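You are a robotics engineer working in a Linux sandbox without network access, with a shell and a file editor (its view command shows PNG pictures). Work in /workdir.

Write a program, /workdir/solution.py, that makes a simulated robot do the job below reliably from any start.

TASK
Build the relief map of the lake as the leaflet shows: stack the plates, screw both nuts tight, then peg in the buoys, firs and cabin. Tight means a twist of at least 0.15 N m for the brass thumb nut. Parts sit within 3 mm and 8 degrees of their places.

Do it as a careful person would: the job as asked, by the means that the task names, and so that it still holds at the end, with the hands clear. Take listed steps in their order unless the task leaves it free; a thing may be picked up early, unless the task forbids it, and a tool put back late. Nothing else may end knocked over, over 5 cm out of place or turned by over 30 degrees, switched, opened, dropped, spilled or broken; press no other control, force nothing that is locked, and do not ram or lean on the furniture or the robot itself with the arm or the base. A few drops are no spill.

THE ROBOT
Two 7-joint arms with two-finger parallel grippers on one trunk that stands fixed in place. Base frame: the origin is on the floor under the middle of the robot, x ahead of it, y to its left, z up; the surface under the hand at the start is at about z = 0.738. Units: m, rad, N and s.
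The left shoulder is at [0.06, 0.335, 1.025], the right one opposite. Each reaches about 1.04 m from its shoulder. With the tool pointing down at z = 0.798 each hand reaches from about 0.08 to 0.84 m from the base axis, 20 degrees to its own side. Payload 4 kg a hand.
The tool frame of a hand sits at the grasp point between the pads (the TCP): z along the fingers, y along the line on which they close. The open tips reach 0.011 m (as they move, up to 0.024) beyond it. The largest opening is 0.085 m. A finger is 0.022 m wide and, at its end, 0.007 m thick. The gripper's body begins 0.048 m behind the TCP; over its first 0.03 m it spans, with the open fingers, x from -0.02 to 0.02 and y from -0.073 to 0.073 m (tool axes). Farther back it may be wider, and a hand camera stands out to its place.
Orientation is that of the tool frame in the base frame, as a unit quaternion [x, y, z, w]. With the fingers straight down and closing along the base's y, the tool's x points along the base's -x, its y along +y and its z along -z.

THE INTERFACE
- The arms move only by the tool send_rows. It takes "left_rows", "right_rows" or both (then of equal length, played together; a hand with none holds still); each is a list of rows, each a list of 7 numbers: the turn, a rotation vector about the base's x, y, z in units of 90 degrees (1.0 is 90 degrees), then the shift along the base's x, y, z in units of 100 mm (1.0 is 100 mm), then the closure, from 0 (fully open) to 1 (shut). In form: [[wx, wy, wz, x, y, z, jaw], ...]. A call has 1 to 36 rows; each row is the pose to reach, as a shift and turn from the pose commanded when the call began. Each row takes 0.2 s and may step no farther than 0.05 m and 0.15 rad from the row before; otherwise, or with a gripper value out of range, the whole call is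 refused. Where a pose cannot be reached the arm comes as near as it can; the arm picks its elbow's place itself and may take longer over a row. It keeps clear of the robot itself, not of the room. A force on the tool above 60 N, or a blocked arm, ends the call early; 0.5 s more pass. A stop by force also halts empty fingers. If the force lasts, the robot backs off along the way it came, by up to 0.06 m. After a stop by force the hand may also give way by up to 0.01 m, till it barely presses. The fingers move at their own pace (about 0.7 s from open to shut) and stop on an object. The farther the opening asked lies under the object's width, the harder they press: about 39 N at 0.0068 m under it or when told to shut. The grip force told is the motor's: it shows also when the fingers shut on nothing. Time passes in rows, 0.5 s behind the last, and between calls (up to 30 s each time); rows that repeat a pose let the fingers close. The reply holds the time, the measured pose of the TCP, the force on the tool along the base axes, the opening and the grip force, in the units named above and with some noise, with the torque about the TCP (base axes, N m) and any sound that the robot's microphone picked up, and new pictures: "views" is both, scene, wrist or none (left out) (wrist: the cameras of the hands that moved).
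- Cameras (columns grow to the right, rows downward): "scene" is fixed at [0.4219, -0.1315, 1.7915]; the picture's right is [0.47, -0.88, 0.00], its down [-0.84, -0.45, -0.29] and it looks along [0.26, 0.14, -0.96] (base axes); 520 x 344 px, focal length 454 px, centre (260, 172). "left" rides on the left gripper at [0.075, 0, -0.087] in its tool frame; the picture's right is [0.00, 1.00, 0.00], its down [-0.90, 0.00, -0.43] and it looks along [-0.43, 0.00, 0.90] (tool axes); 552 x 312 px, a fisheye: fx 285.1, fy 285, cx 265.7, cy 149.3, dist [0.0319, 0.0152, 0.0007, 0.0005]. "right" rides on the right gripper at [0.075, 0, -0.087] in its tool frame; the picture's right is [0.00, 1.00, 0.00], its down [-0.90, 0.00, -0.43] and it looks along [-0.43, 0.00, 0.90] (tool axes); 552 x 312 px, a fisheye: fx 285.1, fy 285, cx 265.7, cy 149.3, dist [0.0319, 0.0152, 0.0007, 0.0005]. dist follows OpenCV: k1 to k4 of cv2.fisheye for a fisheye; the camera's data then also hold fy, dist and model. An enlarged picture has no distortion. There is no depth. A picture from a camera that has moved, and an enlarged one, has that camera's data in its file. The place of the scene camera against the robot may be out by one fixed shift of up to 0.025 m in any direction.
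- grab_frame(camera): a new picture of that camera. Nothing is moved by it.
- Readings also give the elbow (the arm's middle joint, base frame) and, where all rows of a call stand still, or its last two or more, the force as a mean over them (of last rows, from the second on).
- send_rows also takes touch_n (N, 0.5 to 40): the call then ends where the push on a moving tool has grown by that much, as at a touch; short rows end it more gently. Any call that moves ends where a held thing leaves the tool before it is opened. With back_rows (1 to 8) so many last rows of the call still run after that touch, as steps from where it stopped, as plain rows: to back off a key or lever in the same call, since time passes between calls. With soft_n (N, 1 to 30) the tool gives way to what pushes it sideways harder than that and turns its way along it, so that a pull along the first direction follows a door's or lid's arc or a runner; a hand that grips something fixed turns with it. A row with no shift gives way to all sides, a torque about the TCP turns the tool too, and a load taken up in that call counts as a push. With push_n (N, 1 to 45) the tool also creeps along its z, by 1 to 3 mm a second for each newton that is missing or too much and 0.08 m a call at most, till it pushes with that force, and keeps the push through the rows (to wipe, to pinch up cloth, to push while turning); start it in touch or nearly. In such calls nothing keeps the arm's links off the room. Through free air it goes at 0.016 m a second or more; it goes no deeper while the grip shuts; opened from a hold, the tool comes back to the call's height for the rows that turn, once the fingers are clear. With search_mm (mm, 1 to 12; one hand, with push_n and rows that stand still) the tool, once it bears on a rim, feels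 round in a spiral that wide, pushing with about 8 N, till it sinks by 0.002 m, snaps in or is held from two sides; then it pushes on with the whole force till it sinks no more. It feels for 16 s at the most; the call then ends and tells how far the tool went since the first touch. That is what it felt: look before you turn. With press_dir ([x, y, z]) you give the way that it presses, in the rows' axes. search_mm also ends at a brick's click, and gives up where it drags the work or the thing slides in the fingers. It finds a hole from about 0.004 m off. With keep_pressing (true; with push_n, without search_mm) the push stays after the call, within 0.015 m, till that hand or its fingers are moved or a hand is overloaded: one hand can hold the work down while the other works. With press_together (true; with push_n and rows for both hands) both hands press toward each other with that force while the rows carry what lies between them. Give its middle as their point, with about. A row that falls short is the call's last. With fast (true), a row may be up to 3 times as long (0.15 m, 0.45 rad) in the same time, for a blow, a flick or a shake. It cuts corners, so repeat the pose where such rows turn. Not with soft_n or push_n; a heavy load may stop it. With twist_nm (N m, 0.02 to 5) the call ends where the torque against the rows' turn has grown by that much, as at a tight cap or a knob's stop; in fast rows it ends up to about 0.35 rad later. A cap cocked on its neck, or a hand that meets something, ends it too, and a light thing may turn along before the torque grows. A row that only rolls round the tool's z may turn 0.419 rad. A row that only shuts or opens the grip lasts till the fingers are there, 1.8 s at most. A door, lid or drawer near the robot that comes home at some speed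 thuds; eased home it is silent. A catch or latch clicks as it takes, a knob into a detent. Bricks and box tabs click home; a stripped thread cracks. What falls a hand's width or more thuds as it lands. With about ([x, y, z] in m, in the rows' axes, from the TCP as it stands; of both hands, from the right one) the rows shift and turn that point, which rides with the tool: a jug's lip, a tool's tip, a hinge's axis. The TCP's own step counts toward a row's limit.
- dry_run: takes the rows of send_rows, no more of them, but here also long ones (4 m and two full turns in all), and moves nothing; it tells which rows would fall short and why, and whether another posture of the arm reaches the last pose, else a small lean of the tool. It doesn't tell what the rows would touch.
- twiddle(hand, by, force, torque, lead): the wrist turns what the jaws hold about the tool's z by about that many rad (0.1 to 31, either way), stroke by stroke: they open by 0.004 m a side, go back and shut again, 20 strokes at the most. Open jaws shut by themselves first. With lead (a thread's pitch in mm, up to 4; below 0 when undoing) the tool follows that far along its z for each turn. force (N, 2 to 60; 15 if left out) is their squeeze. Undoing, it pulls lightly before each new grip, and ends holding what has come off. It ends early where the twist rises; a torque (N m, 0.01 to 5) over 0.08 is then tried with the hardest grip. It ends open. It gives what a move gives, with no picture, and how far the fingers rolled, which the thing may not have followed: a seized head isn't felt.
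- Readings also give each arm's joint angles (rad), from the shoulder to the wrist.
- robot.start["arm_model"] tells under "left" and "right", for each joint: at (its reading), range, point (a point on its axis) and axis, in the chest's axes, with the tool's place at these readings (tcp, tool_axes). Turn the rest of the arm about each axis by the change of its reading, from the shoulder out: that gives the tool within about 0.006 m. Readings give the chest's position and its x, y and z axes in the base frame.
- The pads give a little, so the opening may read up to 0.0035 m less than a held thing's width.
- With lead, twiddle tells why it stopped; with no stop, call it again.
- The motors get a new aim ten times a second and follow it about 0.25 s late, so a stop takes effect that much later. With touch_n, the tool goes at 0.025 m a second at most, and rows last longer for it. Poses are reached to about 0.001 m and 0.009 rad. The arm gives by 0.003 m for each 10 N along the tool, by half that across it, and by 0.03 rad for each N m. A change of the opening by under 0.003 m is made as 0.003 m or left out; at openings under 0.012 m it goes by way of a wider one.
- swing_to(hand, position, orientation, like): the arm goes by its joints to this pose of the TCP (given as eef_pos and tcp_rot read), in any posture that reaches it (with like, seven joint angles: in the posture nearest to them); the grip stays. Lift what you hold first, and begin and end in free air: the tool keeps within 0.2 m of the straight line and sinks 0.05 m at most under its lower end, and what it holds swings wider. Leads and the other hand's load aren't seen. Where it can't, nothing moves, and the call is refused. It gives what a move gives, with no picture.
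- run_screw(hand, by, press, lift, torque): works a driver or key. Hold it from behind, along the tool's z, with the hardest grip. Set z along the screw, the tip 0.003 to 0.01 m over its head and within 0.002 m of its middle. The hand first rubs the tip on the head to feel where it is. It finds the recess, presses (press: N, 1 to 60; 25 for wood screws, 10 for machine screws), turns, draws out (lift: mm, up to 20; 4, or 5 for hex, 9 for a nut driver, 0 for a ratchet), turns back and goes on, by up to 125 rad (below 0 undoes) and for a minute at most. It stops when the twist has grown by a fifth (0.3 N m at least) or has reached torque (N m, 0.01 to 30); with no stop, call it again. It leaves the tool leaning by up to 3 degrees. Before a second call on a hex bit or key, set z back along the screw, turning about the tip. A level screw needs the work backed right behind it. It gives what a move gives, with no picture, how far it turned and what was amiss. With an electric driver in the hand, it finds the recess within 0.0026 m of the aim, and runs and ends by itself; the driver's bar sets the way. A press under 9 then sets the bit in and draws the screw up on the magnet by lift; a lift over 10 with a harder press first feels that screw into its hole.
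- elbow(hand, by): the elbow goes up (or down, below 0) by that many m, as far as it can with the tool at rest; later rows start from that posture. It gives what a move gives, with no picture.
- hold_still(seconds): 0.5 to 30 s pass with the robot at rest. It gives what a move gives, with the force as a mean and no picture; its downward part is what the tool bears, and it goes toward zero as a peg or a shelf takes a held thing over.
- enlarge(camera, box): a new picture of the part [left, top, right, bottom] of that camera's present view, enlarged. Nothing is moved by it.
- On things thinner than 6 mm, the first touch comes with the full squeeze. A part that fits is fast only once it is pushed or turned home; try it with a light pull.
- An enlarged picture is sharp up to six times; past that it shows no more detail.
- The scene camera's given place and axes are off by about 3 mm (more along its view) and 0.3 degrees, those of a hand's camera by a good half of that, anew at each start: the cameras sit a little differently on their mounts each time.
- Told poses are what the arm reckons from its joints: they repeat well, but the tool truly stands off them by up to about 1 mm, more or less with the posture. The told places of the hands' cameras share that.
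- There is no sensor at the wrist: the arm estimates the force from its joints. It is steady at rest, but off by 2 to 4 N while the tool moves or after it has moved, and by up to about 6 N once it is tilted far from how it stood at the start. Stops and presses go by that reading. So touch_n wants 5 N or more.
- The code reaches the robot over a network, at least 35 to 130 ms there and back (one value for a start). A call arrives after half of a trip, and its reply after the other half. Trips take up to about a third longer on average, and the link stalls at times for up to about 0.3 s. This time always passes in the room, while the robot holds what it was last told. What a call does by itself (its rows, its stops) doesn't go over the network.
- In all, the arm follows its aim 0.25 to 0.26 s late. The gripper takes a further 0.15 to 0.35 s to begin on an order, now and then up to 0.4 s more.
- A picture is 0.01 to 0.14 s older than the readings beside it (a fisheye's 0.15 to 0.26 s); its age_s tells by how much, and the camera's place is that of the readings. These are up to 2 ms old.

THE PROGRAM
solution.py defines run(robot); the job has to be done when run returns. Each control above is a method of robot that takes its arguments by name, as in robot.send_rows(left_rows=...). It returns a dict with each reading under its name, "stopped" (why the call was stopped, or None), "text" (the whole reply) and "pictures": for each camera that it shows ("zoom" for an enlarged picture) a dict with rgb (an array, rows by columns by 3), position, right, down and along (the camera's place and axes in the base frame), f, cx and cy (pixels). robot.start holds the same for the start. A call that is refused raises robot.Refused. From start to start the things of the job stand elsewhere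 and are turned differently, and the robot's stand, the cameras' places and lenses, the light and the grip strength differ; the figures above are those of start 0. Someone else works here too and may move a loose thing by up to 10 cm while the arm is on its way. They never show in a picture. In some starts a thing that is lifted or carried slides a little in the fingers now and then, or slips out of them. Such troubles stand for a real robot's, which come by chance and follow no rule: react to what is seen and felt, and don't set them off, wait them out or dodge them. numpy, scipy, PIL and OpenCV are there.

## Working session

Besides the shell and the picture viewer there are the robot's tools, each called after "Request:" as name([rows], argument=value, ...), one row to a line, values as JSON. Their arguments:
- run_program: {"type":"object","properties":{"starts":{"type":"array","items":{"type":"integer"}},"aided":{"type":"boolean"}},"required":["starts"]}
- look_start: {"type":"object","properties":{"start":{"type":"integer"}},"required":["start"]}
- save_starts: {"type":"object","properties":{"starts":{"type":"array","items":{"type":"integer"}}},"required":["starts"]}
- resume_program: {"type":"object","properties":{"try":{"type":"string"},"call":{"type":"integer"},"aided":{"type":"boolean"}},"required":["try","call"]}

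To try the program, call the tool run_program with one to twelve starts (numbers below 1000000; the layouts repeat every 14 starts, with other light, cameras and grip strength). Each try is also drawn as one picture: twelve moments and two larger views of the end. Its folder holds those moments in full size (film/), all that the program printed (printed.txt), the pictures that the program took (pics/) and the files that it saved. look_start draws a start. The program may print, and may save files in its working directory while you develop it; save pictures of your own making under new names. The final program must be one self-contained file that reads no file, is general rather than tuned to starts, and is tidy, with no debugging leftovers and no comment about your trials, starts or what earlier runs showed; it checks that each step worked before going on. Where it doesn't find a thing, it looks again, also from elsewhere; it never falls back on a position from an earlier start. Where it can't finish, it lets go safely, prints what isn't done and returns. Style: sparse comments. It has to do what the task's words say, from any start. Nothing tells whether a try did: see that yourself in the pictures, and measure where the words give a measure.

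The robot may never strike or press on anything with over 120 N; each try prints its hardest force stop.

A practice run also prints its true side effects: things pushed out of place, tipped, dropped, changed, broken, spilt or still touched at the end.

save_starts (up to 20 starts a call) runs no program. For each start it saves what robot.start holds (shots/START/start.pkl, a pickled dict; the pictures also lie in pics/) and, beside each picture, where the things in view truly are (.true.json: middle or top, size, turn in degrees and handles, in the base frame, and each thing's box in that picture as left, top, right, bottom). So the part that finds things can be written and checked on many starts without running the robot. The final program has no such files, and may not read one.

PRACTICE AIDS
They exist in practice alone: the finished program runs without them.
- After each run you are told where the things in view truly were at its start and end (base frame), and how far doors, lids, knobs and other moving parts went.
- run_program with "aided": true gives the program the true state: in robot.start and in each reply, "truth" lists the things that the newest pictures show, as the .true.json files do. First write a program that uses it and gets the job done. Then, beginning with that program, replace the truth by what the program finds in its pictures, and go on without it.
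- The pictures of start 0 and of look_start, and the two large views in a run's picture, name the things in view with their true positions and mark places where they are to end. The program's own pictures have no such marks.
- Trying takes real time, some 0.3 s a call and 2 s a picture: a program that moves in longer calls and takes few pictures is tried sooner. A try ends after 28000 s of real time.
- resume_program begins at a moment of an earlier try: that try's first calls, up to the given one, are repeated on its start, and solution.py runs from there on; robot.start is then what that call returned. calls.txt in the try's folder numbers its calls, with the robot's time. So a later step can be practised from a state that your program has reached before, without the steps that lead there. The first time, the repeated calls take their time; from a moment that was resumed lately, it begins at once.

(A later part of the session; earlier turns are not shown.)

```bash
cd /workdir && cat src/a_head.py src/b_kit.py src/c_vision.py
```

```text
"""Builds the lake relief map: plates, thumb nuts, buoys, firs and cabin."""
import copy
import itertools
from dataclasses import dataclass
from functools import cache, cached_property

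import cv2
import numpy as np
from scipy.ndimage import gaussian_filter1d, maximum_filter1d, uniform_filter1d
from scipy.spatial.transform import Rotation

MM = 0.001
DEG = np.pi / 180
UP = np.array([0.0, 0.0, 1.0])


class Trouble(Exception):
    """A step did not go as planned."""


# Poses are 4x4 matrices.

def pose(p=(0, 0, 0), R=np.eye(3)):
    T = np.eye(4)
    T[:3, :3], T[:3, 3] = R, p
    return T


def rot(x=0.0, y=0.0, z=0.0):
    return cv2.Rodrigues(np.array([x, y, z], float))[0]


def rotvec(R):
    return Rotation.from_matrix(R).as_rotvec()


def inverse(T):
    return pose(-T[:3, 3] @ T[:3, :3], T[:3, :3].T)


def apply(T, points):
    return np.asarray(points, float) @ T[:3, :3].T + T[:3, 3]


def apply_each(poses, points):
    return points @ poses[:, :3, :3].transpose(0, 2, 1) + poses[:, None, :3, 3]


def shifted(T, by):
    return pose(T[:3, 3] + by, T[:3, :3])


def turned(T, R, about):
    return pose(about + R @ (T[:3, 3] - about), R @ T[:3, :3])


def apart(A, B):
    return np.linalg.norm(A[:3, 3] - B[:3, 3]), np.linalg.norm(rotvec(A[:3, :3] @ B[:3, :3].T))


def close_to(A, B, distance, angle):
    shift, turn = apart(A, B)
    return shift < distance and turn < angle


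def between(A, B, share):
    turn = rotvec(B[:3, :3] @ A[:3, :3].T)
    return pose(A[:3, 3] + share * (B[:3, 3] - A[:3, 3]), rot(*turn * share) @ A[:3, :3])


def yaw_of(T):
    return np.arctan2(T[1, 0], T[0, 0])


def tilt_of(T):
    return np.arccos(np.clip(T[2, 2], -1, 1))


def wrap(angle):
    return (angle + np.pi) % (2 * np.pi) - np.pi


def tool_axes(heading, lean=0.0):
    """Fingers down, camera on the side of heading; lean swings the fingers that way."""
    return rot(z=heading) @ rot(y=-lean) @ np.diag([1.0, -1.0, -1.0])


def circle(count):
    angle = np.arange(count) * 2 * np.pi / count
    return np.c_[np.cos(angle), np.sin(angle)]


def rectangle(half_x, half_y):
    return np.array([[1, 1], [-1, 1], [-1, -1], [1, -1]]) * [half_x, half_y]


def box(x, y, z):
    return np.array(list(itertools.product(x, y, z)), float)


def at_height(points, z):
    return np.c_[points, np.full(len(points), z)]


class Shape:
    """What shows of a part, given in mm: convex solids, and flat outlines with their colour inside or outside."""

    def __init__(self, solids=(), lines=()):
        self.solids = [(points * MM, colours) for points, colours in solids]
        self.lines = [(points * MM, colours, sign) for points, colours, sign in lines]
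        self.points = np.vstack([item[0] for item in self.solids + self.lines])
        self.centre = (self.points.min(0) + self.points.max(0)) / 2
        self.radius = np.linalg.norm(self.points - self.centre, axis=1).max()


def lathe(*profile):
    return np.vstack([at_height(circle(24) * radius, z) for radius, z in profile])


# The kit, in mm, with x along a board's length and z up from a part's foot.
PLATES = ("purple", "blue", "teal", "green")
BUOYS = ("white", "red", "yellow")
PEGS = BUOYS + ("fir",)
DARK = ("brown", "grey", "walnut")
SHORE_RADII = {
    "purple": [21.2, 20.9, 19.9, 18.6, 17.6, 16.6, 15.8, 15.2, 14.7, 14.3, 14.1, 13.9, 13.9, 14.0, 14.4, 14.9,
               15.7, 16.5, 17.7, 19.0, 20.1, 20.8, 20.9, 20.2, 19.3, 18.5, 18.2, 17.7, 17.2, 16.7, 16.0, 15.6,
               15.2, 15.0, 14.9, 14.9, 15.0, 15.2, 15.4, 15.7, 16.1, 16.4, 16.8, 17.2, 17.7, 18.5, 19.5, 20.6],
    "blue": [37.2, 37.6, 36.2, 33.9, 31.7, 30.0, 28.8, 27.8, 27.1, 26.6, 26.3, 26.2, 26.5, 26.9, 27.8, 29.0,
             30.9, 33.3, 36.3, 39.9, 43.4, 45.7, 45.5, 42.9, 39.8, 37.9, 36.8, 35.2, 33.2, 31.2, 29.5, 28.2,
             27.1, 26.4, 25.9, 25.6, 25.6, 25.6, 25.8, 26.1, 26.5, 27.0, 27.5, 28.1, 28.9, 30.2, 32.2, 34.9],
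    "teal": [54.3, 55.1, 52.9, 49.5, 46.1, 43.6, 41.7, 40.4, 39.5, 38.9, 38.5, 38.4, 38.8, 39.6, 40.9, 42.8,
             45.7, 49.5, 54.4, 60.1, 65.9, 69.8, 69.3, 64.6, 59.2, 56.4, 54.9, 52.5, 49.6, 46.8, 44.2, 42.3,
             40.7, 39.6, 38.8, 38.4, 38.3, 38.3, 38.6, 38.9, 39.3, 39.8, 40.4, 41.0, 41.9, 43.7, 46.7, 50.8],
    "green": [69.7, 71.9, 70.6, 67.1, 63.5, 60.4, 58.3, 56.9, 56.1, 55.6, 55.5, 55.7, 56.3, 57.5, 59.4, 62.2,
              66.2, 71.5, 78.1, 85.4, 91.6, 94.4, 91.6, 84.3, 77.7, 74.6, 72.5, 69.7, 66.1, 62.6, 59.5, 57.1,
              55.2, 53.9, 52.9, 52.3, 52.0, 51.9, 52.1, 52.3, 52.5, 52.9, 53.1, 53.5, 54.6, 56.5, 60.1, 65.0],
}
LAKE = np.array([10, -6])
SHORES = {name: circle(48) * np.array(radii)[:, None] + LAKE for name, radii in SHORE_RADII.items()}
POSTS = [(-85, -55), (85, 55)]
# The leaflet's places: part, plate, hole.
PLACES = [
    ("white", "purple", (-15.4, 8.8)),
    ("red", "blue", (-38.45, -6.0)),
    ("yellow", "blue", (54.55, -6.0)),
    ("white", "teal", (54.0, -26.5)),
    ("red", "teal", (33.55, 34.6)),
    ("yellow", "teal", (-35.95, 40.0)),
    ("fir", "green", (53, 60)),
    ("fir", "green", (-88, 57)),
    ("fir", "green", (-90, -24)),
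    ("cabin", "green", (82, -55)),
]
RACK_SLOT = (-42, 21)
RACK_HOLES = [(x, y) for x in (-84, -42, 0, 42, 84) for y in (-21, 21) if (x, y) != RACK_SLOT]
HALF_SIZE = {**{name: (100, 70) for name in PLATES}, "base": (100, 70), "rack": (104, 41)}
THICKNESS = {**{name: 8 * MM for name in PLATES}, "base": 12 * MM, "rack": 14 * MM}
POST_TOP = 52 * MM
PIN = 6.5 * MM
COUNTS = {"white": 2, "red": 2, "yellow": 2, "fir": 3, "cabin": 1, "nut": 2}


def plate_shape(name):
    lines = [(rectangle(100, 70), 1), (SHORES[name], -1)] + [(circle(24) * 3.62 + post, -1) for post in POSTS]
    for part, plate, place in PLACES:
        if plate == name:
            edge = rectangle(5.4, 3.4) if part == "cabin" else circle(24) * (5.25 if part in BUOYS else 2.83)
            lines.append((edge + place, -1))
    return Shape(lines=[(at_height(points, 8), (name,), sign) for points, sign in lines])


def buoy_shape(name):
    colours = ("white", "grey") if name == "white" else (name,)
    return Shape([(lathe((5.97, 6.5), (5.97, 20.5), (3, 26.5)), colours),
                  (lathe((3, 26.5), (3.97, 31.5), (2, 34.5)), colours)])


def plate_bulk(name):
    rays = circle(48)
    edge = LAKE + rays * np.min((np.array([100, 70]) - np.sign(rays) * LAKE) / (abs(rays) + 1e-9), 1, keepdims=True)
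    for corner in rectangle(100, 70):
        edge[np.argmin(np.linalg.norm(edge - corner, axis=1))] = corner
    wedges = [np.r_[SHORES[name][[i - 1, i]], edge[[i - 1, i]]] for i in range(48)]
    return [np.r_[at_height(wedge, 0), at_height(wedge, 8)] * MM for wedge in wedges]


SHAPES = {
    **{name: plate_shape(name) for name in PLATES},
    **{name: buoy_shape(name) for name in BUOYS},
    "fir": Shape([(lathe((7.96, 6.5), (7.96, 15.5), (6, 18.5)), ("fir",)),
                  (lathe((7, 18.5), (4, 26.5)), ("fir",)), (lathe((5, 26.5), (0.3, 38.5)), ("fir",))]),
    "cabin": Shape([(np.r_[box((-11.9, 11.9), (-8.8, 8.8), [20.5]), box((-11.9, 11.9), [0], [27])], ("red",)),
                    (box((-11, 11), (-8, 8), (6.5, 20.5)), DARK)]),
    "nut": Shape([(lathe((10.7, 0), (10.7, 9), (10.5, 11), (7.5, 12.6), (3, 13.8)), ("brass", "knurl"))]),
    "base": Shape([(box((-99.9, 99.9), (-69.9, 69.9), (0.3, 11.7)), DARK)],
                  [(at_height(rectangle(30, 24) + LAKE, 12), ("patch", "purple"), 1)]),
    "posts": Shape([(lathe((3, 44), (3, 51), (2, 52)) + [*post, 0], ("brass", "knurl")) for post in POSTS]),
    "rack": Shape(lines=[(at_height(circle(24) * 3 + hole, 14), ("wood",), -1) for hole in RACK_HOLES]
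                  + [(at_height(rectangle(5.65, 3.65) + RACK_SLOT, 14), ("wood",), -1)]),
    "leaflet": Shape(lines=[(np.array([[-210, 0, 0], [210, 0, 0], [210, 148, 257], [-210, 148, 257]]),
                             ("white", "grey"), 1)]),
}
# The room that a thing takes, as convex solids.
BULK = {
    **{name: plate_bulk(name) for name in PLATES},
    **{name: [points for points, _ in SHAPES[name].solids] + [lathe((1.7, 0), (2.5, 0.8), (2.5, 6.5)) * MM]
       for name in PEGS},
    "cabin": [points for points, _ in SHAPES["cabin"].solids] + [box((-5, 5), (-3, 3), (0, 6.5)) * MM],
    "nut": [SHAPES["nut"].points],
    "base": [box((-100, 100), (-70, 70), (0, 12)) * MM] + [(lathe((3, 12), (3, 52)) + [*post, 0]) * MM for post in POSTS],
    "rack": [box((-104, 104), (-41, 41), (0, 14)) * MM],
    "leaflet": [box((-212, 212), (z * 0.577, 290), (z, z + 10)) * MM for z in range(0, 260, 10)],
}
# How a part can come to rest: turns about its x and y, in degrees.
RESTS = {**{name: [(0, 0), (0, 90)] for name in BUOYS}, "fir": [(0, 0), (0, 90), (0, 105)],
         "cabin": [(0, 0), (86, 0), (0, 86), (144, 0)], "nut": [(0, 0), (0, 90)]}
# Where a part may be gripped: between which heights, and its widths by its turn in the hand.
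GRIP_BANDS = {**{name: (6.5, 20.5, {0: 12}) for name in BUOYS}, "fir": (6.5, 15.5, {0: 16}),
              "cabin": (6.5, 20.5, {0: 16, 90: 22}), "nut": (0, 11, {0: 21})}


# The hand, in the tool frame.
FULL_OPENING = 85.3 * MM


def tip_depth(opening):
    return (24.4 - 57.15 + np.sqrt(57.15 ** 2 - (opening / MM / 2 - 5.5) ** 2)) * MM


def pads(opening):
    gap, tip = opening / MM / 2, tip_depth(opening) / MM
    corner = circle(24)[:7] * 5 + [6, tip - 5]
    profile = np.r_[corner, corner * [-1, 1], [[11, tip - 38], [-11, tip - 38]]]
    return [np.array([[x, side * y, z] for x, z in profile for y in (gap, gap + 6.5)]) for side in (1, -1)]


def finger_boxes(opening):
    gap, tip = opening / MM / 2, tip_depth(opening) / MM
    return [(x, (side * (gap + inner), side * (gap + outer)), (tip - back, tip - front))
            for x, inner, outer, back, front in (((-11, 11), 0, 7, 38, 0), ((-7.5, 7.5), 7, 13.5, 45, 6.5),
                                                 ((-14, 14), 0, 34, 60, 41)) for side in (1, -1)]


BODY_BOXES = [
    ((-20, 20), (-72, 72), (-85, -40)),
    ((-55, 38), (-38, 38), (-120, -81)),
    ((62, 96), (-15, 15), (-115, -83)),
    ((-38, 81), (-47, 47), (-162, -140)),
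    ((-45, 45), (-45, 45), (-260, -162)),
    ((-50, 50), (-70, 70), (-360, -260)),
]


# Mean and spread of log(R/G), log(B/G) and log(G), with the table as the white balance.
TABLE_TONE = np.array([0.26, -0.48, 4.85])
COLOURS = [
    ("wood", (0.27, -0.49, 4.80), (0.05, 0.07, 0.40)),
    ("purple", (0.13, 0.26, 4.15), (0.06, 0.10, 0.40)),
    ("blue", (-0.20, 0.17, 4.55), (0.07, 0.08, 0.40)),
    ("teal", (-0.28, -0.13, 4.85), (0.07, 0.07, 0.35)),
    ("green", (-0.07, -0.55, 4.75), (0.055, 0.08, 0.30)),
    ("fir", (-0.26, -0.47, 3.65), (0.11, 0.14, 0.38)),
    ("red", (1.08, -0.40, 3.70), (0.17, 0.22, 0.50)),
    ("white", (0.12, -0.22, 4.95), (0.05, 0.07, 0.28)),
    ("yellow", (0.27, -1.35, 4.70), (0.08, 0.19, 0.35)),
    ("brass", (0.26, -0.85, 5.05), (0.06, 0.09, 0.30)),
    ("knurl", (0.52, -1.15, 4.25), (0.10, 0.22, 0.35)),
    ("walnut", (0.34, -0.27, 4.10), (0.09, 0.08, 0.35)),
    ("brown", (0.45, -0.55, 3.55), (0.14, 0.16, 0.35)),
    ("patch", (0.03, 0.08, 3.95), (0.05, 0.07, 0.30)),
    ("grey", (0.11, -0.18, 3.65), (0.08, 0.13, 0.42)),
]
COLOUR_NAMES = [name for name, _, _ in COLOURS]


def tone_of(rgb):
    log = np.log(rgb + 6)
    return np.stack([log[..., 0] - log[..., 1], log[..., 2] - log[..., 1], log[..., 1]], -1)


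def sharpened(image):
    """Gives each pixel on a blurred edge the value of the nearer side."""
    steepness = np.sqrt(sum(np.square(slope).sum(-1) for slope in np.gradient(image, axis=(0, 1))))
    uphill = np.array(np.gradient(cv2.GaussianBlur(steepness, (0, 0), 1)))
    rows, columns = np.indices(steepness.shape, np.float32) - 2.2 * uphill / (np.linalg.norm(uphill, axis=0) + 0.1)
    return cv2.remap(image, columns, rows, cv2.INTER_LINEAR, borderMode=cv2.BORDER_REPLICATE)


def white_balance(view):
    """How the commonest wood-like tone in the view differs from the table's."""
    tones = tone_of(cv2.blur(view.rgb, (7, 7)))[view.hidden == 0][::17] - TABLE_TONE
    balance = np.zeros(3)
    for width in (3, 2, 1, 1, 1):
        weights = np.exp(-np.square((tones - balance) / np.array([0.08, 0.12, 0.3]) / width).sum(1))
        balance = np.average(tones, 0, weights + 1e-12)
    return balance


def camera_pose(picture):
    return pose(picture["position"], np.c_[picture["right"], picture["down"], picture["along"]])


class View:
    """A pinhole picture, the poses of tool and camera, and the solids that hide parts of it."""

    def __init__(self, picture, tool, mount, balance, hand):
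        camera = tool @ mount
        self.tool = tool
        self.rgb = picture["rgb"].astype(np.float32)
        self.f = picture["f"]
        self.middle = np.array([picture["cx"], picture["cy"]]) - 0.5
        self.size = np.array(self.rgb.shape[1::-1])
        self.eye, self.axes = camera[:3, 3], camera[:3, :3]
        self.balance, self.hand = balance, hand
        self.masks = {}

    def behind(self, solids):
        view = copy.copy(self)
        view.hidden = self.hidden | cv2.dilate(self.draw(solids), np.ones((7, 7), np.uint8))
        view.labels = self.labels
        return view

    def project(self, points):
        local = (points - self.eye) @ self.axes
        return self.middle + self.f * local[..., :2] / np.maximum(local[..., 2:], 0.005)

    def on_plane(self, pixel, z):
        ray = self.axes @ np.r_[(pixel - self.middle) / self.f, 1]
        return self.eye + ray * (z - self.eye[2]) / ray[2]

    def scale(self, point):
        return self.f / max((point - self.eye) @ self.axes[:, 2], 0.05)

    def draw(self, solids, corner=(0, 0), size=None):
        width, height = self.size if size is None else size
        image = np.zeros((height, width), np.uint8)
        for solid in solids:
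            pixels = np.clip(self.project(solid) - corner, -3e4, 3e4)
            cv2.fillConvexPoly(image, cv2.convexHull(np.int32(pixels * 8)), 1, shift=3)
        return image

    @cached_property
    def hidden(self):
        margin = 2 * int(self.f * 0.003) + 5
        return cv2.dilate(self.draw(self.hand), np.ones((margin, margin), np.uint8))

    def shows(self, pixels, border=4):
        inside = np.all((pixels > border) & (pixels < self.size - 1 - border), -1)
        column, row = np.moveaxis(np.clip(pixels + 0.5, 0, self.size - 1).astype(int), -1, 0)
        return inside & (self.hidden[row, column] == 0)

    @cached_property
    def labels(self):
        tone = tone_of(sharpened(cv2.GaussianBlur(self.rgb, (0, 0), 0.9))) - self.balance.astype(np.float32)
        costs = [np.square((tone - np.float32(mean)) / np.float32(spread)).sum(-1) + 2 * np.log(spread).sum()
                 for _, mean, spread in COLOURS]
        labels = np.argmin(costs, 0)
        # Highlights on yellow paint look like brass.
        yellow, brass = (COLOUR_NAMES.index(name) for name in ("yellow", "brass"))
        labels[(labels == brass) & (cv2.blur(np.float32(labels == yellow), (13, 13)) > 0.2)] = yellow
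        return labels

    def mask(self, colours):
        if colours not in self.masks:
            self.masks[colours] = np.float32([name in colours for name in COLOUR_NAMES])[self.labels]
        return self.masks[colours]

    def find_edges(self, pixels, normals, colours, span):
        """Offsets along the outward normals at which a region of these colours ends; nan for none."""
        steps = np.arange(-round(span) - 6, round(span) + 6.1, 0.5)
        line = pixels[:, None] + steps[None, :, None] * normals[:, None]
        across = normals[:, None, ::-1] * [1, -1]
        grids = [np.float32(line + side * across) for side in (-1.2, 0, 1.2)]

        def sample(image):
            return sum(cv2.remap(image, grid, None, cv2.INTER_LINEAR, borderMode=cv2.BORDER_REPLICATE)
                       for grid in grids) / 3

        slope = gaussian_filter1d(sample(self.rgb), 1.6, axis=1, order=1)
        if colours[0] in PLATES:
            # Wood, cut edges and shadows differ only along this direction.
            wood = np.array([0.741, 0.571, 0.353])
            slope = slope - 0.9 * (slope @ wood)[..., None] * wood
        slope = np.linalg.norm(slope, axis=2)
        inside = outside = uniform_filter1d(sample(self.mask(colours)), 7, axis=1)
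        if colours[0] in PEGS + ("brass",):
            # A round part loses its colour towards its rim.
            inside = np.maximum(inside, 0.8 * maximum_filter1d(inside, 2 * int(self.f * 0.014) + 1, axis=1,
                                                               origin=int(self.f * 0.014)))
            inside = np.maximum(inside, 0.6 * uniform_filter1d(sample(self.mask(DARK + ("knurl",))), 7, axis=1))
        ending = inside[:, 6:-18] - outside[:, 18:-6]
        nearness = 1 - 0.5 * (steps[12:-12] / steps[-13]) ** 2
        rows = np.arange(len(pixels))
        best = np.argmax(slope[:, 12:-12] * ending * nearness, 1)
        found = ending[rows, best] > 0.3
        best = best + 12
        for _ in range(3):
            best = best + np.argmax([slope[rows, best + k] for k in (-1, 0, 1)], 0) - 1
        before, peak, after = (slope[rows, best + k] for k in (-1, 0, 1))
        fraction = np.clip((after - before) / (4 * peak - 2 * before - 2 * after + 1e-6), -1, 1)
        return np.where(found & (peak > 0.8), steps[best] + 0.5 * fraction, np.nan)


def along_outline(view, corners, spacing):
    """Points on a closed polygon, spaced evenly in the picture, with their pixels and outward normals."""
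    pixels = view.project(corners)
    sides = np.roll(pixels, -1, 0) - pixels
    lengths = np.linalg.norm(sides, axis=1) + 1e-9
    sense = np.sign(np.sum(pixels[:, 0] * sides[:, 1] - pixels[:, 1] * sides[:, 0]))
    near = np.all(abs(pixels + sides / 2 - view.size / 2) < (view.size + abs(sides)) / 2, 1)
    ends = np.r_[0, np.cumsum(np.minimum(lengths, 1000) * near + 1e-9)]
    count = max(int(ends[-1] / spacing), 12)
    place = np.interp((np.arange(count) + 0.5) * ends[-1] / count, ends, np.arange(len(ends)))
    side, part = place.astype(int), (place % 1)[:, None]
    points = corners[side] * (1 - part) + np.roll(corners, -1, 0)[side] * part
    return points, view.project(points), sense * sides[side, ::-1] * [1, -1] / lengths[side, None]


def outlines(shape, T, view):
    """The visible edges of a shape at pose T, as (points, pixels, normals, colours)."""
    hulls = []
    for solid, _ in shape.solids:
        points = apply(T, solid)
        hulls.append(points[cv2.convexHull(np.float32(view.project(points)), returnPoints=False)[:, 0]])
    flat = [np.float32(view.project(hull)) for hull in hulls]
    spacing = np.clip(view.scale(T[:3, 3]) * shape.radius / 15, 2.5, 9)
    for index, (hull, (_, colours)) in enumerate(zip(hulls, shape.solids)):
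        points, pixels, normals = along_outline(view, hull, spacing)
        keep = view.shows(pixels)
        for other, (_, other_colours) in enumerate(shape.solids):
            if other < index or (other > index and other_colours == colours):
                keep &= [cv2.pointPolygonTest(flat[other], tuple(pixel), False) < 0 for pixel in pixels + normals]
        if keep.any():
            yield points[keep], pixels[keep], normals[keep], colours
    for corners, colours, sign in shape.lines:
        points, pixels, normals = along_outline(view, apply(T, corners), spacing)
        keep = view.shows(pixels)
        if keep.any():
            yield points[keep], pixels[keep], sign * normals[keep], colours


def fit(shape, guess, views, reach, spread, axes=np.eye(3)):
    """Moves a shape onto its edges in the views; gives the pose and the share of its edges that agree.

    The edges are sought within reach; spread is how far shift and turn, along the axes, may be off.
    """
    T = guess
    stiffness = np.kron(np.eye(2), axes.T) / np.asarray(spread)[:, None]
    for shrink in (1, 0.6, 0.3, 0.12, 0.05):
        matches, total = [], 0
        for view in views:
            scale = view.scale(apply(T, shape.centre))
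            span = max(reach * shrink * scale, 2.5)
            noise = max(span / 6, (0.08 if len(views) == 1 else 0.2) * MM * scale)
            for points, pixels, normals, colours in outlines(shape, T, view):
                offsets = view.find_edges(pixels, normals, colours, span)
                ok = ~np.isnan(offsets)
                total += len(ok)
                aims = np.sum(pixels * normals, 1) + offsets
                matches.append((view, apply(inverse(T), points[ok]), normals[ok], aims[ok], noise))
        if sum(len(match[1]) for match in matches) < 8:
            return guess, 0.0
        for _ in range(5):
            centre = apply(T, shape.centre)
            slopes, errors = [], []
            for view, local, normals, aims, noise in matches:
                points = apply(T, local)
                seen = (points - view.eye) @ view.axes
                pull = np.c_[normals, -np.sum(normals * seen[:, :2], 1) / seen[:, 2]] @ view.axes.T
                pull *= view.f / seen[:, 2:] / noise
                slopes.append(np.c_[pull, np.cross(points - centre, pull)])
                errors.append((aims - np.sum(view.project(points) * normals, 1)) / noise)
            slopes, errors = np.vstack(slopes), np.concatenate(errors)
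            # Neighbouring edge points err together, so many of them count as few.
            weighted = slopes.T / (1 + errors ** 2 / 2) ** 2 / np.sqrt(len(errors))
            drift = np.r_[centre - apply(guess, shape.centre), rotvec(T[:3, :3] @ guess[:3, :3].T)]
            spring = stiffness.T @ stiffness
            step = np.linalg.solve(weighted @ slopes + spring, weighted @ errors - spring @ drift)
            T = shifted(turned(T, rot(*step[3:]), centre), step[:3])
    return T, np.sum(abs(errors) < 3) / total
```

```bash
cd /workdir && cat src/d_world.py src/e_arm.py
```

```text
class Grid:
    """Square cells over the table; rows run along the base's y and columns along its x."""

    corner = np.array([0.0, -0.9])

    def __init__(self, cell):
        self.cell = cell
        self.shape = (round(1.8 / cell), round(1.3 / cell))

    def points(self, z):
        rows, columns = np.indices(self.shape, np.float32) * self.cell
        return np.dstack([columns + self.corner[0], rows + self.corner[1], np.full(self.shape, z)])

    def cells(self, points):
        return np.int32(np.clip((points[..., :2] - self.corner) / self.cell + 0.5, 0, np.array(self.shape[::-1]) - 1))

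    def read(self, image, points):
        cells = self.cells(points)
        return image[cells[..., 1], cells[..., 0]]

    def cover(self, image, solid):
        """Raises the cells under a convex solid to its top."""
        cells = self.cells(solid)
        low, high = cells.min(0), cells.max(0) + 1
        patch = image[low[1]:high[1], low[0]:high[0]]
        inside = cv2.fillConvexPoly(np.zeros(patch.shape, np.uint8), cv2.convexHull(cells - low), 1) > 0
        patch[inside] = np.maximum(patch[inside], solid[:, 2].max())

    def mosaic(self, views, images, z):
        """The mean of the images, laid on the level z."""
        points = self.points(z)
        total, count = np.zeros((2, *self.shape), np.float32)
        for view, image in zip(views, images):
            pixels, seen = np.float32(view.project(points)), np.float32(1 - view.hidden)
            total += cv2.remap(cv2.blur(image * seen, (3, 3)), pixels, None, cv2.INTER_LINEAR)
            count += cv2.remap(seen, pixels, None, cv2.INTER_LINEAR)
        return total / np.maximum(count, 1)


def disc(radius):
    return cv2.getStructuringElement(cv2.MORPH_ELLIPSE, (2 * round(radius) + 1,) * 2)


def board_evidence(name, view):
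    if name == "rack":
        light = np.log(cv2.GaussianBlur(view.rgb[..., 0], (0, 0), 1) + 6)
        dots = cv2.morphologyEx(light, cv2.MORPH_BLACKHAT, np.ones((17, 17))) > 0.5
        return np.float32(dots & (cv2.blur(view.mask(("wood",)), (21, 21)) > 0.5))
    return view.mask({"base": ("walnut", "patch"), "leaflet": ("white", "grey")}.get(name, (name,)))


def board_template(name):
    """Where the evidence for a board should and should not be, in mm about the middle of the picture."""
    half = 240 if name == "leaflet" else 140
    image = np.zeros((2 * half + 1, 2 * half + 1), np.float32)
    if name == "rack":
        areas = [(circle(12) * 3.5 + hole, 1) for hole in RACK_HOLES + [RACK_SLOT]]
    elif name == "leaflet":
        areas = [(rectangle(230, 20), -1), (rectangle(210, 10) + [0, 10], 1)]
    else:
        areas = [(rectangle(112, 82), -2), (rectangle(100, 70), 1)] + ([(SHORES[name], -1)] if name in PLATES else [])
    for polygon, value in areas:
        cv2.fillPoly(image, [np.int32(polygon + half)], value)
    return cv2.GaussianBlur(image, (0, 0), 1.5) / np.sum(image > 0)


class Thing:
    def __init__(self, kind, T):
        self.kind, self.pose = kind, T
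        self.score = 0.0

    @property
    def centre(self):
        return apply(self.pose, SHAPES[self.kind].centre)

    @property
    def upright(self):
        return tilt_of(self.pose) < 25 * DEG

    @property
    def bulk(self):
        return [apply(self.pose, points) for points in BULK[self.kind]]

    def painted(self, colour):
        return [apply(self.pose, points) for points, colours in SHAPES[self.kind].solids if colours == colour]


def bulk_of(things):
    return [solid for thing in things for solid in thing.bulk]


def colour_of(kind):
    return SHAPES[kind].solids[0][1]


def resting(kind, R, xy, level):
    """The pose of a thing turned by R that rests on the level with its middle over xy."""
    lowest = (np.vstack(BULK[kind]) @ R[2]).min()
    return pose(np.r_[xy[:2] - (R @ SHAPES[kind].centre)[:2], level - lowest], R)


def overlap(part, views, masks):
    """Intersection over union between a part's expected picture and the pixels of its colour near it."""
    common = either = 0.0
    for view, mask in zip(views, masks):
        pixel, scale = view.project(part.centre), view.scale(part.centre)
        if view.shows(pixel):
            low, high = np.int32(np.clip(pixel + np.c_[[-0.026, 0.026]] * scale, 0, view.size))
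            window = np.s_[low[1]:high[1], low[0]:high[0]]
            drawn = view.draw(part.painted(colour_of(part.kind)), low, high - low) & (1 - view.hidden[window])
            seen = mask[window] & cv2.dilate(drawn, np.ones((int(0.008 * scale) | 1,) * 2, np.uint8))
            common += np.count_nonzero(drawn & seen) / scale ** 2
            either += np.count_nonzero(drawn | seen) / scale ** 2
    return common / max(either, 1e-9)


class World:
    """Where things are believed to be."""

    grid = Grid(1 * MM)

    def __init__(self, table):
        self.table = table
        self.boards = {}
        self.stack = ["base"]
        self.loose = []
        self.fitted = {}
        self.tabletop = None

    @property
    def parts(self):
        return self.loose + list(self.fitted.values())

    @property
    def top(self):
        return self.boards[self.stack[-1]]

    def search_board(self, name, views):
        """Finds a board anywhere in the views; gives its pose or None."""
        grid = Grid(2 * MM if name == "rack" else 4 * MM)
        level = self.table + sum(THICKNESS[lower] for lower in self.stack[:-1]) * (name in self.stack)
        evidence = grid.mosaic(views, [board_evidence(name, view) for view in views], level + THICKNESS.get(name, 0))
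        template, shrink = board_template(name), MM / grid.cell
        half = len(template) // 2
        side = 2 * round(half * shrink) + 1
        guesses = []
        for degrees in range(-130, -50, 2) if name == "leaflet" else range(0, 360 if name in PLATES else 180, 3):
            warp = cv2.getRotationMatrix2D((half, half), -degrees, shrink)
            warp[:, 2] += side // 2 - half
            scores = cv2.filter2D(evidence, -1, cv2.warpAffine(template, warp, (side, side)))
            _, score, _, cell = cv2.minMaxLoc(scores)
            guesses.append((score, cell, degrees))
        _, cell, degrees = max(guesses)
        place = np.r_[grid.corner + np.array(cell) * grid.cell, level]
        near = [view for view in views if view.shows(view.project(place), -120)]
        lift, tilt = (0.02, 10 * DEG) if name in PLATES else (0.001, 0.1 * DEG)
        spread = [0.02, 0.02, lift, tilt, tilt, 10 * DEG]
        fits = [fit(SHAPES[name], pose(place, rot(z=(degrees + flip) * DEG)), near,
                    4 * MM if name == "rack" else 12 * MM, spread) for flip in ((0,) if name == "leaflet" else (0, 180))]
        T, quality = max(fits, key=lambda result: result[1])
        return T if quality > (0.15 if name in ("leaflet", "rack") else 0.4) else None

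    def set_board(self, name, T):
        """Notes a new pose; what is stacked with the board or pegged into it goes along."""
        board = self.boards.setdefault(name, Thing(name, T))
        change = T @ inverse(board.pose)
        stack = [self.boards[other] for other in self.stack if other in self.boards] + list(self.fitted.values())
        for thing in stack if name in self.stack else [board]:
            thing.pose = change @ thing.pose

    def fit_board(self, board, views, reach, spread, load=()):
        """Fits the edges of a board that nothing above it hides."""
        higher = self.stack[self.stack.index(board.kind) + 1:] if board.kind in self.stack else []
        shape, covers = SHAPES[board.kind], bulk_of(self.parts + [self.boards[name] for name in higher])
        if board.kind == "base" and higher:
            shape, covers = SHAPES["posts"], bulk_of(self.parts)
        views = [view.behind(covers + [apply(view.tool, solid) for solid in load]) for view in views]
        return fit(shape, board.pose, views, reach, spread)

    def refine_board(self, board, views, load=()):
        stacked = board.kind in self.stack
        top = self.top if stacked else board
        tilt = 0.1 * DEG if stacked or board.kind == "rack" else 3 * DEG
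        T, quality = self.fit_board(top, views, 4 * MM, [3 * MM] * 3 + [tilt, tilt, 2 * DEG], load)
        if quality < 0.5:
            raise Trouble(f"the {top.kind} board is not where it was")
        self.set_board(top.kind, T)
        if board is not top:
            board.pose, _ = self.fit_board(board, views, 2 * MM, [MM, MM, 0.02 * MM, 1e-4, 1e-4, 0.3 * DEG], load)

    def refine_part(self, part, views):
        found = [other for other in self.detect(colour_of(part.kind), views)
                 if other.kind == part.kind and np.linalg.norm(other.centre - part.centre) < 0.02]
        if not found:
            raise Trouble(f"the {part.kind} part is not where it was")
        T = min(found, key=lambda other: np.linalg.norm(other.centre - part.centre)).pose
        tilt = 0.05 * DEG if tilt_of(T) < 25 * DEG else 3 * DEG
        part.pose, _ = fit(SHAPES[part.kind], T, views, 2.5 * MM, [3 * MM] * 3 + [tilt, tilt, 3 * DEG])

    def levels(self, point, radius=0.0):
        """The heights on which something could stand at the point and round it."""
        points = point + at_height(np.r_[[[0, 0]], circle(8) * radius], 0)
        heights = np.full(len(points), self.table)
        for name, board in self.boards.items():
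            if name == "leaflet":
                continue
            local = apply(inverse(board.pose), points)[:, :2] / MM
            on = np.all(abs(local) < HALF_SIZE[name], 1)
            top = np.full(len(points), apply(board.pose, np.r_[local[0] * MM, THICKNESS[name]])[2])
            holes = [place for _, plate, place in PLACES if plate == name]
            for hole in RACK_HOLES + [RACK_SLOT] if name == "rack" else holes + POSTS:
                top[0] -= PIN * (np.linalg.norm(local[0] - hole) < 2 + radius / MM)
            if name in PLATES:
                on &= [cv2.pointPolygonTest(np.float32(SHORES[name]), tuple(xy), False) < 0 for xy in local]
            heights = np.where(on, np.maximum(heights, top), heights)
        return heights

    def explain(self, kinds, pixel, view, views, masks):
        """The part that best explains a spot of colour in one view."""
        top = self.levels(view.on_plane(pixel, self.table + 0.035), 0.02).max()
        heights = [self.levels(view.on_plane(pixel, z + 0.015), 0.008) for z in (self.table, top)]
        choices = []
        for kind in kinds:
            for level, (about_x, about_y) in itertools.product(np.unique(np.round(heights, 3)), RESTS[kind]):
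                turns = range(0, 360, 15) if about_x or about_y else range(0, 180, 15) if kind == "cabin" else [0]
                parts = []
                for degrees in turns:
                    R = rot(z=degrees * DEG) @ rot(about_x * DEG, about_y * DEG)
                    part = Thing(kind, resting(kind, R, view.on_plane(pixel, level + 0.012), level))
                    corner = np.int32(pixel - 0.04 * view.scale(part.centre))
                    drawn = cv2.moments(view.draw(part.painted(colour_of(kind)), corner, 2 * np.int32(pixel - corner)))
                    middle = corner + np.array([drawn["m10"], drawn["m01"]]) / max(drawn["m00"], 1)
                    part.pose[:3, 3] += view.on_plane(pixel, part.centre[2]) - view.on_plane(middle, part.centre[2])
                    if abs(self.levels(part.centre, 0.004) - level).min() > 0.002:
                        break
                    parts.append(part)
                parts.sort(key=lambda part: -overlap(part, [view], [masks[views.index(view)]]))
                choices += parts[:2]
        choices.sort(key=lambda part: -overlap(part, views, masks) - 0.1 * part.upright)
        for part in choices[:4]:
            part.pose, _ = fit(SHAPES[part.kind], part.pose, views, 2.5 * MM,
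                               [0.002, 0.002, 0.0005, 0.1 * DEG, 0.1 * DEG, 8 * DEG])
            part.score = overlap(part, views, masks) - 0.05 * (not part.upright)
        return max(choices[:4], key=lambda part: part.score, default=None)

    def detect(self, colour, views):
        """All loose parts of a colour that the views show."""
        kinds = [kind for kind in COUNTS if colour_of(kind) == colour]
        known = [solid for part in self.fitted.values() for solid in part.painted(colour)]
        if "leaflet" in self.boards:
            known.append(apply(self.boards["leaflet"].pose, SHAPES["leaflet"].points))
        scales = [view.scale(view.on_plane(view.size / 2, self.table)) for view in views]
        masks = [np.uint8(view.mask(colour)) & (1 - view.hidden) & (1 - cv2.dilate(view.draw(known), disc(0.003 * scale)))
                 for view, scale in zip(views, scales)]
        unexplained = [mask.copy() for mask in masks]
        parts = []
        for _ in range(24):
            spots = []
            for index, (view, scale) in enumerate(zip(views, scales)):
                solid = cv2.morphologyEx(unexplained[index], cv2.MORPH_OPEN, disc(0.003 * scale))
                count, labels, stats, middles = cv2.connectedComponentsWithStats(solid)
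                for label in range(1, count):
                    area = stats[label, cv2.CC_STAT_AREA] / (scale * MM) ** 2
                    if 50 < area < 1500:
                        whole = view.shows(middles[label] + circle(8) * 0.012 * scale).all()
                        spots.append((area + 1500 * whole, index, middles[label], labels == label))
            if not spots:
                break
            _, index, pixel, spot = max(spots, key=lambda item: item[0])
            place = views[index].on_plane(pixel, self.table + 0.02)
            near = [i for i, view in enumerate(views) if i == index or view.shows(view.project(place), 15)]
            part = self.explain(kinds, pixel, views[index], [views[i] for i in near], [masks[i] for i in near])
            if part and part.score > 0.45 and all(np.linalg.norm(part.centre - other.centre) > 0.01 for other in parts):
                parts.append(part)
                for view, scale, mask in zip(views, scales, unexplained):
                    mask &= 1 - cv2.dilate(view.draw(part.bulk), disc(0.002 * scale))
            else:
                unexplained[index][spot] = 0
        return sorted(parts, key=lambda part: -part.score)

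    def missing(self, kind):
        return COUNTS[kind] - sum(part.kind == kind for part in self.parts)

    def update(self, views):
        """Finds everything anew; gives the names of what was not found."""
        lost = []
        self.loose = []
        for name in [name for name in PLATES if name not in self.stack] + [self.stack[-1], "rack", "leaflet"]:
            T, quality = None, 0
            if name in self.boards:
                T, quality = self.fit_board(self.boards[name], views, 4 * MM, [3 * MM] * 3 + [1 * DEG] * 3)
            if quality < 0.6:
                T = self.search_board(name, views)
            if T is None:
                lost.append(name)
                continue
            self.set_board(name, T)
            if len(self.stack) == 1 and name in PLATES:
                self.table = np.median([self.boards[plate].pose[2, 3] for plate in PLATES if plate in self.boards])
        for colour in dict.fromkeys(colour_of(kind) for kind in COUNTS if self.missing(kind)):
            for part in self.detect(colour, views):
                if self.missing(part.kind):
                    self.loose.append(part)
        wood = Grid(4 * MM).mosaic(views, [view.mask(("wood",)) for view in views], self.table)
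        tabletop = (cv2.resize(wood, self.grid.shape[::-1]) > 0.5) | (self.heights() > self.table + MM)
        self.tabletop = cv2.morphologyEx(np.uint8(tabletop), cv2.MORPH_CLOSE, np.ones((45, 45), np.uint8))
        return lost + [kind for kind in COUNTS if self.missing(kind)]

    def heights(self, without=None):
        """The height of whatever is uppermost, cell by cell."""
        image = np.full(self.grid.shape, self.table, np.float32)
        for solid in bulk_of(thing for thing in self.parts + list(self.boards.values()) if thing is not without):
            self.grid.cover(image, solid)
        return image
UPPER_ARM, FOREARM, HAND_LENGTH = 0.4208, 0.3143, 0.3095


def heading_of(T):
    return np.arctan2(T[..., 0, 1], -T[..., 1, 1])


def wrist_of(T):
    return T[..., :3, 3] - HAND_LENGTH * T[..., :3, 2]


def eased(steps):
    """Shares of a way that is so many full steps long, with a soft start and end."""
    rising = np.arange(1, int(steps) + 5)
    pace = np.minimum(np.minimum(rising, rising[::-1]), 4)
    return np.cumsum(pace) / pace.sum()


def line(start, goal, step=0.04):
    shift, turn = apart(start, goal)
    return [between(start, goal, share) for share in eased(max(shift / step, turn / 0.13))]


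class Arm:
    def __init__(self, robot, side, readings):
        self.robot, self.side, self.readings = robot, side, readings
        self.sign = 1 if side == "left" else -1
        self.shoulder = np.array([0.06, 0.335 * self.sign, 1.025])
        self.lens = robot.start["pictures"][side]
        self.told_mount = self.mount = inverse(self.pose) @ camera_pose(self.lens)
        self.balance = np.zeros(3)
        self.aim, self.jaw = self.pose, 0.0
        self.load = None

    @property
    def pose(self):
        turn = Rotation.from_quat(self.readings[self.side + "_tcp_rot"])
        return pose(self.readings[self.side + "_eef_pos"], turn.as_matrix())

    @property
    def opening(self):
        return self.readings[self.side + "_gripper_width"]

    @property
    def joints(self):
        return np.array(self.readings[self.side + "_joint angles"])

    def call(self, control, **arguments):
        reply = getattr(self.robot, control)(**arguments)
        self.readings.update(reply)
        return reply

    def postures(self, poses):
        """Joint angles, with the elbow up, for an array of tool poses."""
        x, y, z = (wrist_of(poses) - self.shoulder).T
        span = np.sqrt(x * x + y * y + z * z)
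        swing = np.arctan2(y, x)
        bend = np.arccos(np.clip((span ** 2 - UPPER_ARM ** 2 - FOREARM ** 2) / (2 * UPPER_ARM * FOREARM), -1, 1))
        dip = np.arccos(z / span) - np.arctan2(FOREARM * np.sin(bend), UPPER_ARM + FOREARM * np.cos(bend))
        W = Rotation.from_euler("ZY", np.c_[swing, dip + bend]).as_matrix().transpose(0, 2, 1) @ poses[:, :3, :3]
        way = np.where(W[:, 0, 2] < 0, -1, 1)
        twist = np.arctan2(way * W[:, 1, 2], way * W[:, 0, 2])
        roll = np.arctan2(-way * W[:, 2, 1], way * W[:, 2, 0])
        flex = way * np.arccos(np.clip(W[:, 2, 2], -1, 1))
        return np.c_[-self.sign * swing, dip, 0 * dip, bend, self.sign * twist, flex, self.sign * roll]

    def strain(self, poses):
        """How awkward each tool pose is; infinite where it is out of reach."""
        swing, _, _, bend, twist, flex, roll = self.postures(poses).T
        within = ((bend > 0.5) & (bend < 2.42) & (abs(flex) < 1.93) & (abs(roll) < 2.7) & (abs(swing) < 1.1)
                  & (self.sign * wrist_of(poses)[:, 1] > -0.2) & (self.sign * poses[:, 1, 3] > -0.22))
        straight_wrist = np.maximum(0.35 - abs(flex), 0) * (1 + 2 * abs(twist))
        return np.where(within, 2 * np.maximum(0.75 - bend, 0) + 0.08 * roll ** 2 + straight_wrist, np.inf)

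    def follow(self, path, **options):
        """Sends the poses as rows; gives why the move was stopped, or None."""
        while path:
            rows = []
            for T in path[:36]:
                turn = rotvec(T[:3, :3] @ self.aim[:3, :3].T)
                rows.append([*turn / (np.pi / 2), *(T[:3, 3] - self.aim[:3, 3]) * 10, self.jaw])
                if np.linalg.norm(turn) > 2.9:
                    break
            stopped = self.call("send_rows", **{self.side + "_rows": np.array(rows).tolist()}, **options)["stopped"]
            if stopped:
                self.aim = self.pose
                return stopped
            self.aim, path = path[len(rows) - 1], path[len(rows):]
        return None

    def glide(self, path, **options):
        """A move through free air, which has to end at its last pose."""
        stopped = self.follow(path + path[-1:] * 3, **options)
        if stopped or not close_to(self.pose, self.aim, 3 * MM, 1.5 * DEG):
            self.aim = self.pose
            raise Trouble(f"the {self.side} hand did not arrive: {stopped or 'out of reach'}")
        # The readings scatter round the commanded pose.
        self.aim = between(self.aim, self.pose, 0.2)

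    def move(self, goal, step=0.04, **options):
        self.glide(line(self.aim, goal, step), **options)

    def press(self, goal, step, force):
        """A slow move that may end at a touch; gives how far above the goal it ended."""
        self.follow(line(self.aim, goal, step) + [goal], touch_n=force)
        return self.pose[2, 3] - goal[2, 3]

    def swing(self, goal):
        stopped = self.call("swing_to", hand=self.side, position=goal[:3, 3].tolist(),
                            orientation=Rotation.from_matrix(goal[:3, :3]).as_quat().tolist(),
                            like=self.postures(goal[None])[0].tolist())["stopped"]
        self.aim = self.pose
        if stopped:
            raise Trouble(f"the {self.side} arm was stopped: {stopped}")

    def set_opening(self, opening, wait=True):
        self.jaw = max(1 - opening / FULL_OPENING, 0.0)
        if wait:
            self.follow([self.aim] * 2)

    def route(self, goal):
        """Poses that lead over to the goal, turning the way that the wrist allows."""
        ends = np.array([self.aim, goal])
        points = np.c_[wrist_of(ends)[:, :2], ends[:, 2, 3]]
        swings = np.arctan2(points[:, 1] - self.shoulder[1], points[:, 0] - self.shoulder[0])
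        headings = swings + wrap(heading_of(ends) - swings)
        leans = [rot(z=-heading) @ T[:3, :3] for heading, T in zip(headings, ends)]
        lean, turn, shift = rotvec(leans[1] @ leans[0].T), headings[1] - headings[0], points[1] - points[0]
        angle = np.hypot(np.linalg.norm(lean), turn)
        sweep = HAND_LENGTH * (np.linalg.norm(lean) + abs(turn) * np.linalg.norm(ends[:, :2, 2], axis=1).max())
        path = []
        for share in eased(max((np.linalg.norm(shift) + sweep) / 0.04, angle / 0.12)):
            R = rot(z=headings[0] + share * turn) @ rot(*lean * share) @ leans[0]
            path.append(pose(points[0] + share * shift + HAND_LENGTH * R[:, 2] * [1, 1, 0], R))
        return path

    def picture(self, left, right, row):
        """An enlarged square picture; its sides and middle row are given as tangents."""
        lens = self.lens
        matrix = np.array([[lens["f"], 0, lens["cx"]], [0, lens["fy"], lens["cy"]], [0, 0, 1]])
        ends = cv2.fisheye.distortPoints(np.array([[[left, row], [right, row]]]), matrix, np.array(lens["dist"]))[0]
        height, width = lens["rgb"].shape[:2]
        middle = np.clip(ends[:, 1].mean(), 5, height - 5)
        frame = [np.clip(ends[0, 0], 0, width - 40), middle - 4, np.clip(ends[1, 0], 40, width), middle + 4]
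        return self.call("enlarge", camera=self.side, box=[float(edge) for edge in frame])["pictures"]["zoom"]

    def view(self, picture):
        tool = camera_pose(picture) @ inverse(self.told_mount)
        hand = [apply(tool, box(*sides) * MM) for sides in finger_boxes(self.opening) + BODY_BOXES[:1]]
        return View(picture, tool, self.mount, self.balance, hand)

    def look(self, point, radius):
        x, y, depth = apply(inverse(self.pose @ self.mount), point)
        depth = max(depth, 0.08)
        left, right = np.clip([(x - radius) / depth, (x + radius) / depth], -1, 1)
        return self.view(self.picture(left, right, np.clip(y / depth, -0.6, 0.6)))

    def calibrate(self):
        """Takes the white balance from the table, and the camera's true place from the open fingers."""
        picture = self.picture(-0.65, 0.65, 0.3)
        self.balance = white_balance(self.view(picture))
        tool = camera_pose(picture) @ inverse(self.told_mount)
        shape = Shape([(points, DARK + ("patch",)) for points in pads(FULL_OPENING)])
        hand = [apply(tool, box(*sides) * MM) for sides in finger_boxes(FULL_OPENING)[2:] + BODY_BOXES[:1]]
        mount = self.mount
        for reach in (5 * MM, 1.5 * MM):
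            seen, quality = fit(shape, tool, [View(picture, tool, mount, self.balance, hand)], reach,
                                [3 * MM] * 3 + [0.05 * DEG] * 3)
            mount = inverse(seen) @ tool @ mount
        self.mount = mount
        return quality
```

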